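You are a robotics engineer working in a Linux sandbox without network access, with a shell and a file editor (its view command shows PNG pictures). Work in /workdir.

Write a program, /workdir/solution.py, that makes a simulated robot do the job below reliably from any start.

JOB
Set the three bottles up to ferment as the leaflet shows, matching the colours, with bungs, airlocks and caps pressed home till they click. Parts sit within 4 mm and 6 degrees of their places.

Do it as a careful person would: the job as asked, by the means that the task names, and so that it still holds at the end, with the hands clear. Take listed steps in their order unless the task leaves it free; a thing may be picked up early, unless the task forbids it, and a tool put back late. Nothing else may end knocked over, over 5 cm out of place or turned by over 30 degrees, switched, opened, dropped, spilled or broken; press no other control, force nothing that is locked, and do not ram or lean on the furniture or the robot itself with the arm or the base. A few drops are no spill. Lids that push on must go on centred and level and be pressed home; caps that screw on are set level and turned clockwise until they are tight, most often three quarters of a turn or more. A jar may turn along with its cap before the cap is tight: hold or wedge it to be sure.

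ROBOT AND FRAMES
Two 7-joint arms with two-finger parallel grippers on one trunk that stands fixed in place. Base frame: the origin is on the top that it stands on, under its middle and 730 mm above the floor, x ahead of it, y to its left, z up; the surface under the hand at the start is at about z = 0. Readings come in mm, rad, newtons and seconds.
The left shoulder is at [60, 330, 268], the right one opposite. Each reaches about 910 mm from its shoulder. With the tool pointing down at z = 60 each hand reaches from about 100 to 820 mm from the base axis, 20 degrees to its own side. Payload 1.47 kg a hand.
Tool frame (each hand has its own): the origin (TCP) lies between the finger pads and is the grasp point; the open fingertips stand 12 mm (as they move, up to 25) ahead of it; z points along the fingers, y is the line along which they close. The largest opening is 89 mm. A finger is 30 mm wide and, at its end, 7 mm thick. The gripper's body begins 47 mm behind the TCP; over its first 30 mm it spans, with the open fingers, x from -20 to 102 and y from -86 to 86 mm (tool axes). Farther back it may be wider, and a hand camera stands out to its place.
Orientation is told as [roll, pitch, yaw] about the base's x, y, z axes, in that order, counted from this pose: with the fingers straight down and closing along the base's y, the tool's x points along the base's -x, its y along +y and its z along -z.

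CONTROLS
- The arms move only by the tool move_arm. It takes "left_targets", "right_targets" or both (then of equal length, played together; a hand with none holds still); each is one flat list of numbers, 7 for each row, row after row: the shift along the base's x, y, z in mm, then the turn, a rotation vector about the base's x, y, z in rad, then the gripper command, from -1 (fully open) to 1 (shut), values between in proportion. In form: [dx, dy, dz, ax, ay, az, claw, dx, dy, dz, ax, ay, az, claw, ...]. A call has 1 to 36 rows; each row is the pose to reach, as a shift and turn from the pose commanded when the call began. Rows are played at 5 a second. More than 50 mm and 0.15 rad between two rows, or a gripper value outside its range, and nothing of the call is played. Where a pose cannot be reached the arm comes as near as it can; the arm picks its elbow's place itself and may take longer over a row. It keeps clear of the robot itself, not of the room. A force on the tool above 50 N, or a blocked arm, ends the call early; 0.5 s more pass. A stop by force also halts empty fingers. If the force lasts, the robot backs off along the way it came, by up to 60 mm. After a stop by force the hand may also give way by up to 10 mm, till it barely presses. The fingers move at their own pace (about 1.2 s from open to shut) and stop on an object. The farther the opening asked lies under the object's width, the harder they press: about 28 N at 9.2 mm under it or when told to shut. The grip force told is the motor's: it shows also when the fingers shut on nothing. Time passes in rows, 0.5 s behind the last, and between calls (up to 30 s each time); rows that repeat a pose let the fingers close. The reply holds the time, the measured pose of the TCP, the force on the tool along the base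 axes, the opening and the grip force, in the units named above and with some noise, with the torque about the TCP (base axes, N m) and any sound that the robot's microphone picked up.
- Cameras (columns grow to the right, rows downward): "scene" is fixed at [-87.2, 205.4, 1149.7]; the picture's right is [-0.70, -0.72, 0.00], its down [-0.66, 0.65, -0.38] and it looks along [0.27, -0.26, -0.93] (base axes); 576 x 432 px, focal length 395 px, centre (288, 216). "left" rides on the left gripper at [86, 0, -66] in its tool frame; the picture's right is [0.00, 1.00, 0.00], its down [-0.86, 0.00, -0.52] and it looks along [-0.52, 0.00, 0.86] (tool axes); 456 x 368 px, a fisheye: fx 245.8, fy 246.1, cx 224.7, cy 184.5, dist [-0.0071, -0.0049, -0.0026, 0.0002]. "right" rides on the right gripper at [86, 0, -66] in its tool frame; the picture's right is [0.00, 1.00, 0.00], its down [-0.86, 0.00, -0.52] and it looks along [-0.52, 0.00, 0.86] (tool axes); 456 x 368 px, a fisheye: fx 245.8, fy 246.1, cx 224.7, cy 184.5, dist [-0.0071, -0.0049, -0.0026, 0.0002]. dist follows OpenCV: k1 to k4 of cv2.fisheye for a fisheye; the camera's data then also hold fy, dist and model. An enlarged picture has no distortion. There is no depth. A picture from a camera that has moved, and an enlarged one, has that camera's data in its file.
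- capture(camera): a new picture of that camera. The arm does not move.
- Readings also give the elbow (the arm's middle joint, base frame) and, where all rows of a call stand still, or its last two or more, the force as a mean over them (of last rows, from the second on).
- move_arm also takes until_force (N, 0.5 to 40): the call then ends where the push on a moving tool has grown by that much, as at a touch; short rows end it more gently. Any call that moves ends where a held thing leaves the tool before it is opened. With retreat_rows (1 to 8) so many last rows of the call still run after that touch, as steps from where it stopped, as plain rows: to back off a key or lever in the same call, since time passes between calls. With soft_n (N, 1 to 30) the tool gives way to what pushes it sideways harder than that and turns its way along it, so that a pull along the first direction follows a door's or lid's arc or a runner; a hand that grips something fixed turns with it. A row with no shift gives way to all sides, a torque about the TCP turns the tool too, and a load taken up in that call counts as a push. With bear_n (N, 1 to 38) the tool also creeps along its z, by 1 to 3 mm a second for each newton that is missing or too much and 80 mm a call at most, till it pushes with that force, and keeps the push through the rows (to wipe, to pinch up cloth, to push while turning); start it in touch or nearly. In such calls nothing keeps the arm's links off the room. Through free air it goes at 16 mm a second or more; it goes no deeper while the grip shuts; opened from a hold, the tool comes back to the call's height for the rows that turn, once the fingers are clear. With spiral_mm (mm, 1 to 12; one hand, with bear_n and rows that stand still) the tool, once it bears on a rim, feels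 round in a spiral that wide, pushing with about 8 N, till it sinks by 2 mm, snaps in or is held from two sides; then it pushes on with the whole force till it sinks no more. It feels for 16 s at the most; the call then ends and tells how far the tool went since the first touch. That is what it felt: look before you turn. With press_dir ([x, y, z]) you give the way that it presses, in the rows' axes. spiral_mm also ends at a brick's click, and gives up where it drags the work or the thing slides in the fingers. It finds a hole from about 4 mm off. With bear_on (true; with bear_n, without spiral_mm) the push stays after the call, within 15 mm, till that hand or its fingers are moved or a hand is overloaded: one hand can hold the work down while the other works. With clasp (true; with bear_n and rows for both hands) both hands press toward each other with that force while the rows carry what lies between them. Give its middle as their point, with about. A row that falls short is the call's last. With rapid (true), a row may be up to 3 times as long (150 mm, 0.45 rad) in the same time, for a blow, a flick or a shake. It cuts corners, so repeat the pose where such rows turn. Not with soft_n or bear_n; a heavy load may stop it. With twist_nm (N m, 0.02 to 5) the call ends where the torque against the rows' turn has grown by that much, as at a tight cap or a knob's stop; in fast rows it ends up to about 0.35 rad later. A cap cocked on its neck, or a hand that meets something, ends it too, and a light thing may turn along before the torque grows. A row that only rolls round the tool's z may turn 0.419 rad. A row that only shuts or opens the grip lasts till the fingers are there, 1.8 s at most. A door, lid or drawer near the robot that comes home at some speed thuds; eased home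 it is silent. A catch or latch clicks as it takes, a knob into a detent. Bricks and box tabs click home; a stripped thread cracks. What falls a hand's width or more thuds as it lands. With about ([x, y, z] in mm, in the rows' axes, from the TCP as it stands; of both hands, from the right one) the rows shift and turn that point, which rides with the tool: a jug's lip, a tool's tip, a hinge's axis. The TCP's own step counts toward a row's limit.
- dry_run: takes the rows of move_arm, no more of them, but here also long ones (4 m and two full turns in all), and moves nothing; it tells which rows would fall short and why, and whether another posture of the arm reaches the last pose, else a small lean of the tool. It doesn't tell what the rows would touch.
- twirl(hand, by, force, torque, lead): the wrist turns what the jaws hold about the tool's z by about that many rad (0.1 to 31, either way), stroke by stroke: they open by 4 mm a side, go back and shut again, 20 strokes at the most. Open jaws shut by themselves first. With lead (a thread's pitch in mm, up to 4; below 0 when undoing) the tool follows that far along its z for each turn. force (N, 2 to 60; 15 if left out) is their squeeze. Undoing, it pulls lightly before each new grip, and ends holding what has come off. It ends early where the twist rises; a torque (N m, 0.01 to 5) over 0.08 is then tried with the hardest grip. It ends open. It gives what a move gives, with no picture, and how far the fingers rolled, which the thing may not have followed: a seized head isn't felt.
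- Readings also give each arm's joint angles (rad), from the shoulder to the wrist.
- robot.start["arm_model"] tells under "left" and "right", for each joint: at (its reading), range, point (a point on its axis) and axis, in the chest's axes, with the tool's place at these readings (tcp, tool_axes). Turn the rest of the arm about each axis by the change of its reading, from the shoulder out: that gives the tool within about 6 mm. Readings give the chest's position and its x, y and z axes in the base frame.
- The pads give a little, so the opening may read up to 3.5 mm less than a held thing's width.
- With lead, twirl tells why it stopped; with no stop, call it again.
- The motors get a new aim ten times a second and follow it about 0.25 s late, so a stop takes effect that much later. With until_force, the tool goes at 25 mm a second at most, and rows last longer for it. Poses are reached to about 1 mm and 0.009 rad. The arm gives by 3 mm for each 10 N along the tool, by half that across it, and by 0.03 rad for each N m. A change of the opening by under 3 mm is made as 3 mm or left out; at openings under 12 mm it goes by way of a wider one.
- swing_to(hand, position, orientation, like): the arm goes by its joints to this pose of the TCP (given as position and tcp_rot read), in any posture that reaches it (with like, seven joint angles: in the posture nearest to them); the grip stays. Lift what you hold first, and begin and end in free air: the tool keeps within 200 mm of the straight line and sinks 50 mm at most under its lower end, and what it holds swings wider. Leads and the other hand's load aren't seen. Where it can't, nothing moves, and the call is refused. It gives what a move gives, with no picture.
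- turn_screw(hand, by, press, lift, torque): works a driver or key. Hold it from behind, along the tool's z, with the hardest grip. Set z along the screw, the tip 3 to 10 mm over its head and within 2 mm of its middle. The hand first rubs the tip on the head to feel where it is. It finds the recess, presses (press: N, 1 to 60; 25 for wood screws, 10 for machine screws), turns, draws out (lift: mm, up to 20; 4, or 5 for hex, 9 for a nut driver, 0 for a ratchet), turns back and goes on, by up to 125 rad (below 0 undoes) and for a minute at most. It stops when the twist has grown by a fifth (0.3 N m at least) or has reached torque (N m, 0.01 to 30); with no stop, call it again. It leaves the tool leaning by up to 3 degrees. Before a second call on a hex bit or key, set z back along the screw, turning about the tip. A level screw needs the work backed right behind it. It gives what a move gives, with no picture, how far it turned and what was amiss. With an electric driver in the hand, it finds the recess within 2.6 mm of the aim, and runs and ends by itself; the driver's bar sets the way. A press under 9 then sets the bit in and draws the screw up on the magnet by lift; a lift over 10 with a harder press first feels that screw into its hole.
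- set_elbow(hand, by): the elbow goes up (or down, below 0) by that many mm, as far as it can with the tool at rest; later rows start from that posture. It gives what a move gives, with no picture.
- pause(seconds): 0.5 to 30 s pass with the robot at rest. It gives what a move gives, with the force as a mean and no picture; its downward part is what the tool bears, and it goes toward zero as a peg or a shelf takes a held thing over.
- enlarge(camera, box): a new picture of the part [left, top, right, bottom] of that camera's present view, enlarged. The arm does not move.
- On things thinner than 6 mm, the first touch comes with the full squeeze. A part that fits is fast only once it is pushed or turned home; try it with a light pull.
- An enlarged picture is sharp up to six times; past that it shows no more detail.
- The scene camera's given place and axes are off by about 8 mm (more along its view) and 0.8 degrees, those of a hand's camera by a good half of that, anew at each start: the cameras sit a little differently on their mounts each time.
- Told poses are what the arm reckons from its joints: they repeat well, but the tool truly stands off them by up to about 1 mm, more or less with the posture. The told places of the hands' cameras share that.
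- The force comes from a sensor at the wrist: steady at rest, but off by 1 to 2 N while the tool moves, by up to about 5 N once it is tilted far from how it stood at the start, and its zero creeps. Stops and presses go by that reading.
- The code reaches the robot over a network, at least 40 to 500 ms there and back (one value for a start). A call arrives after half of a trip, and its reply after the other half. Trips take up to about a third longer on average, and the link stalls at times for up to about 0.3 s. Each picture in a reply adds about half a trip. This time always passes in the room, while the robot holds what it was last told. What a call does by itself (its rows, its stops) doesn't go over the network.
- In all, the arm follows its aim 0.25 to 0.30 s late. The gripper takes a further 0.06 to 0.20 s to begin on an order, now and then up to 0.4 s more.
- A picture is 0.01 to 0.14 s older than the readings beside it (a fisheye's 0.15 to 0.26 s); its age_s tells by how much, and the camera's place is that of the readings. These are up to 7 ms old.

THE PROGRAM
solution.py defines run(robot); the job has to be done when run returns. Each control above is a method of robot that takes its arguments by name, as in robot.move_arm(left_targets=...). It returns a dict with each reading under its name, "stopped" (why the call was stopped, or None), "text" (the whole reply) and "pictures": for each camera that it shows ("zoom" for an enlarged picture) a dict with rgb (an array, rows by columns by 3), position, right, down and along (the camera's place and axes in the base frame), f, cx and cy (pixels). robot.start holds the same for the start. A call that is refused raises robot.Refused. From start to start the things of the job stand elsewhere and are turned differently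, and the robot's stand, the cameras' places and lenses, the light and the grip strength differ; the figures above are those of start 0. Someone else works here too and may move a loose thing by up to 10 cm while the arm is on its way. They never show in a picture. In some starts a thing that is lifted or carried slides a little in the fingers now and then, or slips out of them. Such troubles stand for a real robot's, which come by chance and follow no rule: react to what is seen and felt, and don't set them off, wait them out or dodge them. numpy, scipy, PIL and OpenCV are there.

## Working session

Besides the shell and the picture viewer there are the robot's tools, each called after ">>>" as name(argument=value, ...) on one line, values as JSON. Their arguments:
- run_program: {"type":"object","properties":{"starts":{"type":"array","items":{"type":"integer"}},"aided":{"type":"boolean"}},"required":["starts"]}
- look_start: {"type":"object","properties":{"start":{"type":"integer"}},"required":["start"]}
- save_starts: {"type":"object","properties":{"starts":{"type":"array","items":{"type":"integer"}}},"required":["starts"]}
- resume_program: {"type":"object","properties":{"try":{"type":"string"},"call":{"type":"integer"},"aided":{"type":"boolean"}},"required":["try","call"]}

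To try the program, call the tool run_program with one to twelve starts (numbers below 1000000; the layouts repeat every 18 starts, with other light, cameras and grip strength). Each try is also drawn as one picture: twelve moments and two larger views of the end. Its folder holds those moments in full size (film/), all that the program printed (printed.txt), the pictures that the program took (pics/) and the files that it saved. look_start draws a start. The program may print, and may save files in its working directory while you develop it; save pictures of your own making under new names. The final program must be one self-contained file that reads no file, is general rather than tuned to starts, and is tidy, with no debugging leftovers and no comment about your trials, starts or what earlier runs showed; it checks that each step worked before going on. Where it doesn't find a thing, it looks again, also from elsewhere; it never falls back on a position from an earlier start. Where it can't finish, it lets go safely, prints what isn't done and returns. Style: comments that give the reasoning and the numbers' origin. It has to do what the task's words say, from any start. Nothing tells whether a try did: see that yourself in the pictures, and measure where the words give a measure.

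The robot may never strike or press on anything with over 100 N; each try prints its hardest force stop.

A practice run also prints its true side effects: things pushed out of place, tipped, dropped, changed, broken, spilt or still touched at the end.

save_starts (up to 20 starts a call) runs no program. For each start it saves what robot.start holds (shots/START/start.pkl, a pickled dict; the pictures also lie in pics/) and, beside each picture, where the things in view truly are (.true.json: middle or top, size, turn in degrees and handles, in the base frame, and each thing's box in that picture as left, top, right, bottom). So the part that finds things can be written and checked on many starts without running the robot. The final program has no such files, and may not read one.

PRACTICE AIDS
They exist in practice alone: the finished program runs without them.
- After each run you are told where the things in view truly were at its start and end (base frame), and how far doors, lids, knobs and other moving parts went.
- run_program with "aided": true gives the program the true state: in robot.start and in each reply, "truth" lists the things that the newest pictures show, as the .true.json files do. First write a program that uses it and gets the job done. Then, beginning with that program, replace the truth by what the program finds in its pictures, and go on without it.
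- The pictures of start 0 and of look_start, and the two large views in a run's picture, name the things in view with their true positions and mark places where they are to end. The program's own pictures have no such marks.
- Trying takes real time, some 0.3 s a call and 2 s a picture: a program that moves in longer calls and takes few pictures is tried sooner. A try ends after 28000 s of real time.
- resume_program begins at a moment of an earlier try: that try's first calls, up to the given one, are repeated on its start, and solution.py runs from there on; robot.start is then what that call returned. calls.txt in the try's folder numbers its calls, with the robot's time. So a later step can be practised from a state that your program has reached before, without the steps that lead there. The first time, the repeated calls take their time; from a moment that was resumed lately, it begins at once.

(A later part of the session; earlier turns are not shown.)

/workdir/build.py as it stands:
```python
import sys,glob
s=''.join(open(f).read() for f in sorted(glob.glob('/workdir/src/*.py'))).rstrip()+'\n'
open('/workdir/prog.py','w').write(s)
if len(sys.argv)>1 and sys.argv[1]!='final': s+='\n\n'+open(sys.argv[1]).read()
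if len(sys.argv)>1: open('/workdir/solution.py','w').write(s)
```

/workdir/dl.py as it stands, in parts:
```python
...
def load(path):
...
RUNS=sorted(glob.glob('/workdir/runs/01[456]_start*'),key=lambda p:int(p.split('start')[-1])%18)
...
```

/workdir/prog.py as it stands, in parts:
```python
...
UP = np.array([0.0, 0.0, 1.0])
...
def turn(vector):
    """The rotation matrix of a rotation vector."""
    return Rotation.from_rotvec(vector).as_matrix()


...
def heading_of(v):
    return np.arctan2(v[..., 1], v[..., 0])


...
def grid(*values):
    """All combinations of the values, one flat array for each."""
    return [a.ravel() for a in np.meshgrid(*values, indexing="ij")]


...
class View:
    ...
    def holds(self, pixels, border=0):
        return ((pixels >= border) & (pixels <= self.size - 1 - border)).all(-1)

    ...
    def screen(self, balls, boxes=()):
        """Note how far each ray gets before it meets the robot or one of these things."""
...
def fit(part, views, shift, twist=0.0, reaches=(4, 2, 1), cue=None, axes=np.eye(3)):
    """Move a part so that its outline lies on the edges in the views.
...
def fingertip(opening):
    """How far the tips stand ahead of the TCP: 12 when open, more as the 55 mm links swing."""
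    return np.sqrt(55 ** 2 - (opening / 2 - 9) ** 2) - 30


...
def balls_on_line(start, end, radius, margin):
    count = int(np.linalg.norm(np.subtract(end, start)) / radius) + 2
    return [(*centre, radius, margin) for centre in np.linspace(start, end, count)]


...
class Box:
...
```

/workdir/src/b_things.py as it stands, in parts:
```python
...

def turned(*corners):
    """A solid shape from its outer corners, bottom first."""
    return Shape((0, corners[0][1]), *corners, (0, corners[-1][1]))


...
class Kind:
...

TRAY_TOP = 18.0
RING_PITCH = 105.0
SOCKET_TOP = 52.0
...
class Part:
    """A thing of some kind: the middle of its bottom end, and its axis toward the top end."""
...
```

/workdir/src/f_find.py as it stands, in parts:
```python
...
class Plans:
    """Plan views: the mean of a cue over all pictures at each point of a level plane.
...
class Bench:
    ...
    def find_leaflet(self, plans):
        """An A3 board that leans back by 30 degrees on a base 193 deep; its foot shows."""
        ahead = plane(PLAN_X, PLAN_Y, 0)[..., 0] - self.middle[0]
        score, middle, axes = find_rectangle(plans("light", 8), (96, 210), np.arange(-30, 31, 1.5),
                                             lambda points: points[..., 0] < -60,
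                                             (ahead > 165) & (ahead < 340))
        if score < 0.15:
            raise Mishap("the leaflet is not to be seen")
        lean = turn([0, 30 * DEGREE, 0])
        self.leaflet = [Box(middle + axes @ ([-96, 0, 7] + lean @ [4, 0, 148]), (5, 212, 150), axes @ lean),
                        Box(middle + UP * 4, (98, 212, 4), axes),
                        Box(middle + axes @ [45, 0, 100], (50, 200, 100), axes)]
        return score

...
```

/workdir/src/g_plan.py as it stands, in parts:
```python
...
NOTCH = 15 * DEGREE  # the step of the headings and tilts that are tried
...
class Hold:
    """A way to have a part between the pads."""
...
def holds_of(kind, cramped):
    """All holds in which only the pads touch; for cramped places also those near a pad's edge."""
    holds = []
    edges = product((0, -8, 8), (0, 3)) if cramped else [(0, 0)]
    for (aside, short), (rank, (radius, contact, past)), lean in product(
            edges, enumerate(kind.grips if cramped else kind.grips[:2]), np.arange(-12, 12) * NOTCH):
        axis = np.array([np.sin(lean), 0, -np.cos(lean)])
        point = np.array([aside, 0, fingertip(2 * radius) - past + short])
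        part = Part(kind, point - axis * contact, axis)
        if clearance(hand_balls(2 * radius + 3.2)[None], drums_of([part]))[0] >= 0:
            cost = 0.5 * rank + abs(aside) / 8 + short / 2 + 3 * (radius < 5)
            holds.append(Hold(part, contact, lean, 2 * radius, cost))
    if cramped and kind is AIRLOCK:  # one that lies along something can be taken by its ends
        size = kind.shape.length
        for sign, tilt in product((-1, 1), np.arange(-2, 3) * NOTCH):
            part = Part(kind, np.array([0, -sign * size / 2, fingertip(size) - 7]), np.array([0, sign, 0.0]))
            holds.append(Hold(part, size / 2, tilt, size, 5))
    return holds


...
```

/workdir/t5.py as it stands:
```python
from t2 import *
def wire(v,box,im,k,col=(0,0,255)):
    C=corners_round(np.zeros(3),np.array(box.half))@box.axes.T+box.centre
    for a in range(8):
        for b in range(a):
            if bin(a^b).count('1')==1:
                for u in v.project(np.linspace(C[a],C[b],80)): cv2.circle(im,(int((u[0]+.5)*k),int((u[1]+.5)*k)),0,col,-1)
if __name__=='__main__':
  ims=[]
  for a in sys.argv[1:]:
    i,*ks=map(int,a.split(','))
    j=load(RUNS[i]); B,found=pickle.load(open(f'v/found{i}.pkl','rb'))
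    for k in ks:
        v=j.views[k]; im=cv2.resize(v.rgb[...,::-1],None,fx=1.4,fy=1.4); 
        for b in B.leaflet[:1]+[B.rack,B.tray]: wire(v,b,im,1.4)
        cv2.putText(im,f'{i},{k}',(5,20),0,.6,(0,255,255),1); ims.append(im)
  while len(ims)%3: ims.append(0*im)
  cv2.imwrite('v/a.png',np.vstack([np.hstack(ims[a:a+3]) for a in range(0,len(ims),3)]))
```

```bash
cd /workdir && python3 - <<'E'
s=open('src/g_plan.py').read()
a=s.index("        for sign, tilt in product((-1, 1)"); b=s.index("    return holds\n",a)
s=s[:a]+'''        for sign, aside, tilt in product((-1, 1), (0, -7, 7), np.arange(-2, 3) * NOTCH):
            origin = np.array([aside, -sign * size / 2, fingertip(size) - 7])
            holds.append(Hold(Part(kind, origin, np.array([0.0, sign, 0.0])), size / 2, tilt, size,
                              5 + abs(aside) / 7))
'''+s[b:]
open('src/g_plan.py','w').write(s)
s=open('src/b_things.py').read()
s=s.replace('''def turned(*corners):''','''class Panel:
    """A flat rectangle that reaches along z from the middle of its bottom edge."""

    def __init__(self, width, height):
        self.radius, self.length = width / 2, height

    def outline(self, eye, gap):
        x = np.arange(-self.radius, self.radius, 3 * gap)
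        z, side = grid(np.arange(0, self.length, 3 * gap), [-1, 1])
        normals = np.vstack([np.outer(0 * x - 1, UP), np.outer(side, [1, 0, 0])])
        return np.column_stack([np.append(x, side * self.radius), np.zeros(len(normals)),
                                np.append(0 * x, z)]), normals


def turned(*corners):''')
s=s.replace('''
TRAY_TOP = 18.0''','''LEAFLET = Kind("leaflet", "leaflet", Panel(420, 297), "white", "white", ((210, 0, 297),))

TRAY_TOP = 18.0''')
open('src/b_things.py','w').write(s)
s=open('src/f_find.py').read()
s=s.replace('''        self.leaflet = [Box(middle + axes @ ([-96, 0, 7] + lean @ [4, 0, 148]), (5, 212, 150), axes @ lean),
                        Box(middle + UP * 4, (98, 212, 4), axes),''','''        board = Part(LEAFLET, middle + axes @ [-96, 0, 7], axes @ lean[:, 2])
        board, support = fit(board, plans.views, (5, 5, 0), (0, 0, 0.03), (6, 4, 2))
        self.dbg = (support, board.origin - (middle + axes @ [-96, 0, 7]), np.degrees(heading_of(board.axis)))
        axes = turn(UP * heading_of(board.axis))
        middle = board.origin + axes @ [96, 0, -7]
        self.leaflet = [Box(board.middle + axes @ lean @ [3, 0, 0], (4, 211, 150), axes @ lean),
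                        Box(middle + UP * 4, (97, 211, 4), axes),''')
open('src/f_find.py','w').write(s)
E
python3 build.py; cat > t6.py <<'E'
from t5 import *
ims=[]
for i in (4,0,1,8,12,16):
    j=load(RUNS[i]); B,found=pickle.load(open(f'v/found{i}.pkl','rb'))
    feet=[np.array(balls_on_line(a.chain.foot+UP*25,a.chain.foot+UP*280,50,6)) for a in j.arms]
    for v in j.views: v.screen(feet)
    B.find_leaflet(Plans(j.views)); print(i,B.dbg,B.leaflet[1].centre)
    v=j.views[16]; im=cv2.resize(v.rgb[...,::-1],None,fx=1.4,fy=1.4); wire(v,B.leaflet[0],im,1.4); ims.append(im)
    pickle.dump((B,found),open(f'v/found{i}.pkl','wb'))
cv2.imwrite('v/a.png',np.vstack([np.hstack(ims[a:a+3]) for a in range(0,len(ims),3)]))
E
python3 t6.py; python3 t8.py 4
```

```text
4 (np.float64(0.32620349786730174), array([ 0.24, -2.4 ,  0.  ]), np.float64(-1.1670638688693284)) [ 537.22 -370.36    4.  ]
0 (np.float64(0.7004648251013491), array([ 1.94,  5.37, -0.  ]), np.float64(-7.370131337905088)) [ 568.97 -288.42    4.  ]
1 (np.float64(0.6417084700529546), array([ 0.45, -0.02, -0.  ]), np.float64(0.853954263526727)) [ 648.44 -145.59    4.  ]
8 (np.float64(0.6135637679829717), array([1.86, 4.07, 0.  ]), np.float64(-1.6154004898141334)) [ 613.85 -371.12    4.  ]
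12 (np.float64(0.7538731242159162), array([0.11, 1.63, 0.  ]), np.float64(2.6930028112902997)) [ 645.14 -124.88    4.  ]
16 (np.float64(0.767436890461099), array([-0.67,  0.14, -0.  ]), np.float64(-2.2348109917862446)) [ 629.29 -319.09    4.  ]
4 72s gooL>2:2 cidL>1:2 pluL>0:4/-15,-15 greR>2:3 yelL>1:4/-15,-15 purR>0:11/30,30 airL>1:9/49,-45h60 airL>0:12/29,-60h50 airR>(545,-45):13h38.5 airL>2:8/45,-45 floR>0:4 floR>1:7/-15,-15h42 floR>2:14/-30,-30h42 capR>0:3 capR>1:7/-15,-15h8 capR>2:14/-30,-30h8 theR>3:3/-15,-15
```

View /workdir/v/a.png

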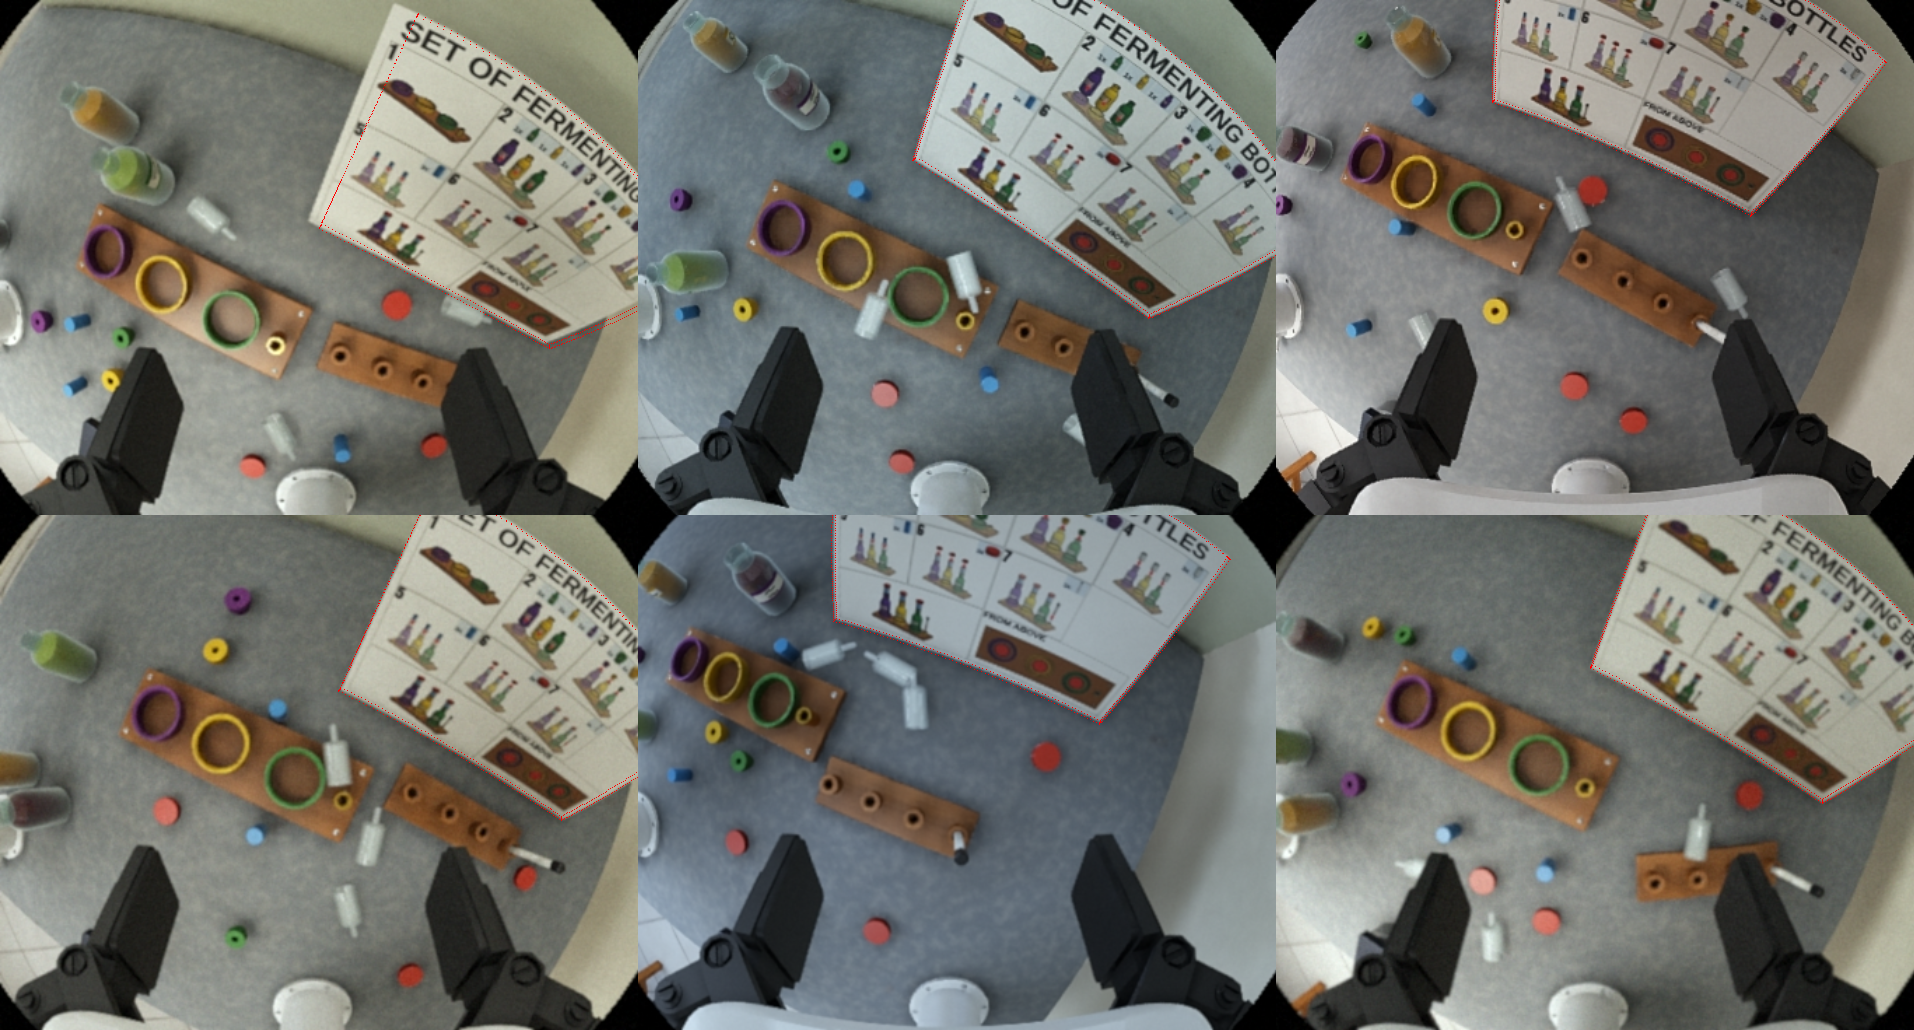

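```bash
cd /workdir && sed -i 's/fit(board, plans.views, (5, 5, 0), (0, 0, 0.03), (6, 4, 2))/fit(board, plans.views, (8, 15, 0), (0, 0, 0.03), (24, 16, 8, 4, 2))/' src/f_find.py && python3 build.py && sed -i 's/for i in (4,0,1,8,12,16):/for i in range(18):/; /cv2.imwrite/d; /v=j.views\[16\]/d' t6.py && sed -i 's/^    pickle.dump((B,found).*/&; del j; import gc; gc.collect()/' t6.py && OMP_NUM_THREADS=1 python3 t6.py; sed -i '/self.dbg/d; s/board, support = fit(board/board, _ = fit(board/' src/f_find.py; cat runs/013_start0/printed.txt | head -30; grep -h -i "heard\|snap" runs/01[0-3]*/printed.txt | head
```

```text
0 (np.float64(0.6925824650734136), array([ 1.96,  5.69, -0.  ]), np.float64(-7.424872453465822)) [ 568.97 -288.18    4.  ]
1 (np.float64(0.6406196482974718), array([ 0.44, -0.  , -0.  ]), np.float64(0.8515581180818205)) [ 648.43 -145.58    4.  ]
2 (np.float64(0.6780996519683417), array([ 2.01, -2.38, -0.  ]), np.float64(3.61780707516345)) [ 643.95 -298.35    4.  ]
3 (np.float64(0.836171693409061), array([ 0.09,  0.63, -0.  ]), np.float64(4.758890878026326)) [645.06 -85.94   4.  ]
4 (np.float64(0.504512655274501), array([ 1.44, 16.18, -0.  ]), np.float64(-0.6542355832138325)) [ 538.43 -350.91    4.  ]
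5 (np.float64(0.765141198004107), array([0.79, 3.09, 0.  ]), np.float64(-2.6476488687886293)) [ 654.82 -296.32    4.  ]
6 (np.float64(0.6494120740709678), array([ 2.05, -0.56,  0.  ]), np.float64(2.092771425228712)) [ 644.02 -188.56    4.  ]
7 (np.float64(0.7876786153193693), array([ 0.85,  4.24, -0.  ]), np.float64(-0.48234936997492867)) [ 663.84 -245.57    4.  ]
8 (np.float64(0.6183214013056212), array([1.09, 4.22, 0.  ]), np.float64(-1.8743443565576845)) [ 613.07 -371.4     4.  ]
9 (np.float64(0.729329775964244), array([ 0.66, -0.11, -0.  ]), np.float64(-0.6157234636041603)) [ 561.65 -106.14    4.  ]
10 (np.float64(0.7960462233415413), array([ 1.44,  0.88, -0.  ]), np.float64(0.5942007557599703)) [ 613.44 -139.12    4.  ]
11 (np.float64(0.7282852005622228), array([1.19, 3.03, 0.  ]), np.float64(-0.6240663497451147)) [ 661.18 -223.01    4.  ]
12 (np.float64(0.7540921595286959), array([0.1 , 1.63, 0.  ]), np.float64(2.6903967988859923)) [ 645.13 -124.88    4.  ]
13 (np.float64(0.6644011196013876), array([ 1.22, -0.56,  0.  ]), np.float64(4.454934910432255)) [ 637.22 -300.63    4.  ]
14 (np.float64(0.7557142348861416), array([-0.4 ,  1.18, -0.  ]), np.float64(2.0651448116364497)) [ 632.57 -231.87    4.  ]
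15 (np.float64(0.6984105045937428), array([ 0.21, -0.38,  0.  ]), np.float64(1.0592999218841532)) [ 606.19 -208.61    4.  ]
16 (np.float64(0.7688224147016594), array([-0.63,  0.14,  0.  ]), np.float64(-2.222883236847037)) [ 629.33 -319.07    4.  ]
17 (np.float64(0.7034121494214579), array([0.98, 1.02, 0.  ]), np.float64(0.056191198212743966)) [ 639.98 -256.89    4.  ]
 t 141.9 cmd [ 276. -287.  130.] at [275.6, -286.9, 130.1] w 50.1 g 0.0 F [0.1, 0.0, 0.3] M [-0.02, 0.02, 0.0] {}
 t 143.0 cmd [ 276. -287.  130.] at [275.6, -286.9, 130.2] w 50.1 g 0.0 F [0.1, -0.2, 0.2] M [0.02, 0.02, 0.01] {}
FIT fl_pre [-0.78, -1.15, -0.11] [ 0.  0. -0.] [ 275.2 -288.2   -0.1] [0.0, -0.0, 1.0] 0.13 76
 t 146.6 cmd [ 275.2 -288.2   61.8] at [274.6, -288.7, 62.1] w 50.1 g 0.1 F [0.1, 0.0, 0.3] M [0.0, 0.03, 0.0] {}
grip t 148.1 cmd [ 275.2 -288.2   61.8] at [274.6, -288.7, 62.1] w 21.9 g 27.3 F [0.0, 0.1, 0.4] M [-0.02, 0.02, 0.0] {}
 t 150.6 cmd [ 275.2 -288.2  321.8] at [274.7, -288.3, 322.1] w 21.9 g 27.9 F [0.2, 0.0, 0.1] M [-0.02, 0.04, -0.01] {}
 t 155.9 cmd [339.1  54.7 316.2] at [338.8, 54.8, 316.3] w 21.9 g 27.9 F [0.2, 0.2, 0.2] M [-0.03, 0.04, -0.01] {}
FIT fl_hand [-2.57, 0.03, -0.35] [ 2.2  0.8 -0. ] [337.9  55.4 254. ] [0.014, -0.038, 0.999] 0.09 76
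ins t 159.7 cmd [340.2  55.1 265.9] at [340.0, 54.8, 266.2] w 21.9 g 27.9 F [0.1, 0.1, 0.2] M [-0.03, 0.03, 0.0] {}
 t 161.2 cmd [340.2  55.1 265.9] at [340.0, 54.8, 266.4] w 32.1 g 0.1 F [0.0, 0.0, 0.1] M [-0.02, 0.01, -0.01] {}
 t 162.2 cmd [340.2  55.1 315.9] at [339.7, 55.1, 316.4] w 32.1 g 0.1 F [0.3, -0.4, 0.4] M [0.06, 0.04, -0.02] {}
 t 163.9 cmd [340.2  55.1 315.9] at [339.8, 55.3, 316.4] w 60.0 g 0.0 F [0.2, 0.0, 0.2] M [-0.02, 0.04, -0.02] {}
     airlock float [340.0, 58.0, 213.0] 0 [189.0, 236.0]
     airlock float [132.0, 186.0, 24.0] 0 [0.0, 47.0]
     airlock float [429.0, -25.0, 24.0] 0 [0.0, 47.0]
 t 169.3 cmd [ 186. -169.  110.] at [185.4, -169.7, 110.6] w 66.0 g 0.1 F [0.4, 0.3, 0.2] M [-0.07, 0.06, 0.0] {}
 t 170.4 cmd [ 186. -169.  110.] at [185.4, -169.7, 110.6] w 66.0 g 0.1 F [0.3, 0.0, 0.2] M [-0.03, 0.04, 0.0] {}
FIT cap_pre [-0.93, -1.62, -0.06] [-0. -0.  0.] [ 185.1 -170.6   -0.1] [-0.0, 0.0, 1.0] 0.07 94
 t 175.1 cmd [ 185.1 -170.6   26.9] at [184.6, -171.0, 27.1] w 66.0 g 0.0 F [0.2, -0.1, 0.0] M [-0.01, 0.04, -0.01] {}
grip36 t 176.9 cmd [ 185.1 -170.6   26.9] at [184.6, -171.1, 27.1] w 38.7 g 15.6 F [0.3, 0.0, 0.4] M [-0.02, 0.02, -0.02] {}
grip t 178.3 cmd [ 185.1 -170.6   26.9] at [184.6, -171.1, 27.1] w 38.7 g 28.0 F [0.2, 0.1, 0.6] M [-0.04, 0.03, -0.01] {}
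 t 181.0 cmd [ 185.1 -170.6  316.9] at [184.6, -170.8, 317.5] w 38.7 g 27.5 F [-0.2, 0.0, 0.2] M [-0.01, -0.02, -0.02] {}
 t 185.8 cmd [339.8  54.2 281.3] at [339.8, 54.2, 281.3] w 38.7 g 27.1 F [0.2, 0.2, 0.3] M [-0.05, 0.02, -0.01] {}
FIT cap_hand [-2.04, 0.62, -0.78] [-0.7 -0.5  0. ] [338.2  55.3 253.4] [-0.008, 0.012, 1.0] 0.09 74
ins t 189.2 cmd [339.6  54.6 250.2] at [340.0, 55.0, 265.9] w 38.7 g 27.3 F [0.0, -0.2, 1.0] M [-0.01, 0.02, -0.01] {'stopped': "stopped in row 11 (right hand): the force on the tool changed by as much as was asked; the commanded pose now lies on the row's line, as far along as the tool got", 'stopped in row 11 (right hand)': "the force on the tool changed by as much as was asked; the commanded pose now lies on the row's line, as far along as the tool got"}
     dust cap [339.0, 56.0, 247.0] 0 [239.0, 254.0]
     dust cap [69.0, -62.0, 8.0] 0 [0.0, 15.0]
     dust cap [85.0, -237.0, 8.0] 0 [0.0, 15.0]
push t 190.9 cmd [340.   55.  263.9] at [339.9, 54.9, 265.8] w 38.7 g 26.9 F [0.6, 0.6, 3.5] M [-0.04, -0.04, 0.0] {}
push t 192.1 cmd [340.   55.  261.9] at [340.4, 55.3, 265.7] w 38.7 g 27.1 F [-0.8, -0.9, 6.9] M [-0.09, -0.09, -0.03] {}
bear32 t 55.9 cmd [343.3  52.1 197.2] at [342.3, 52.1, 183.1] w 36.9 g 28.0 F [-7.3, 3.2, 24.7] M [-0.01, 0.42, 0.04] {'heard': 'snap'}
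bear32 t 132.9 cmd [340.9  57.7 265.1] at [341.6, 58.1, 264.4] w 14.7 g 2.4 F [-3.4, -4.0, 31.9] M [-0.4, 0.21, -0.01] {'heard': 'snap'}
bear15 t 204.0 cmd [339.9  55.2 271.5] at [340.8, 56.3, 270.4] w 14.4 g 0.6 F [-1.6, -2.3, 14.8] M [-0.23, 0.11, -0.01] {'heard': 'snap'}
```

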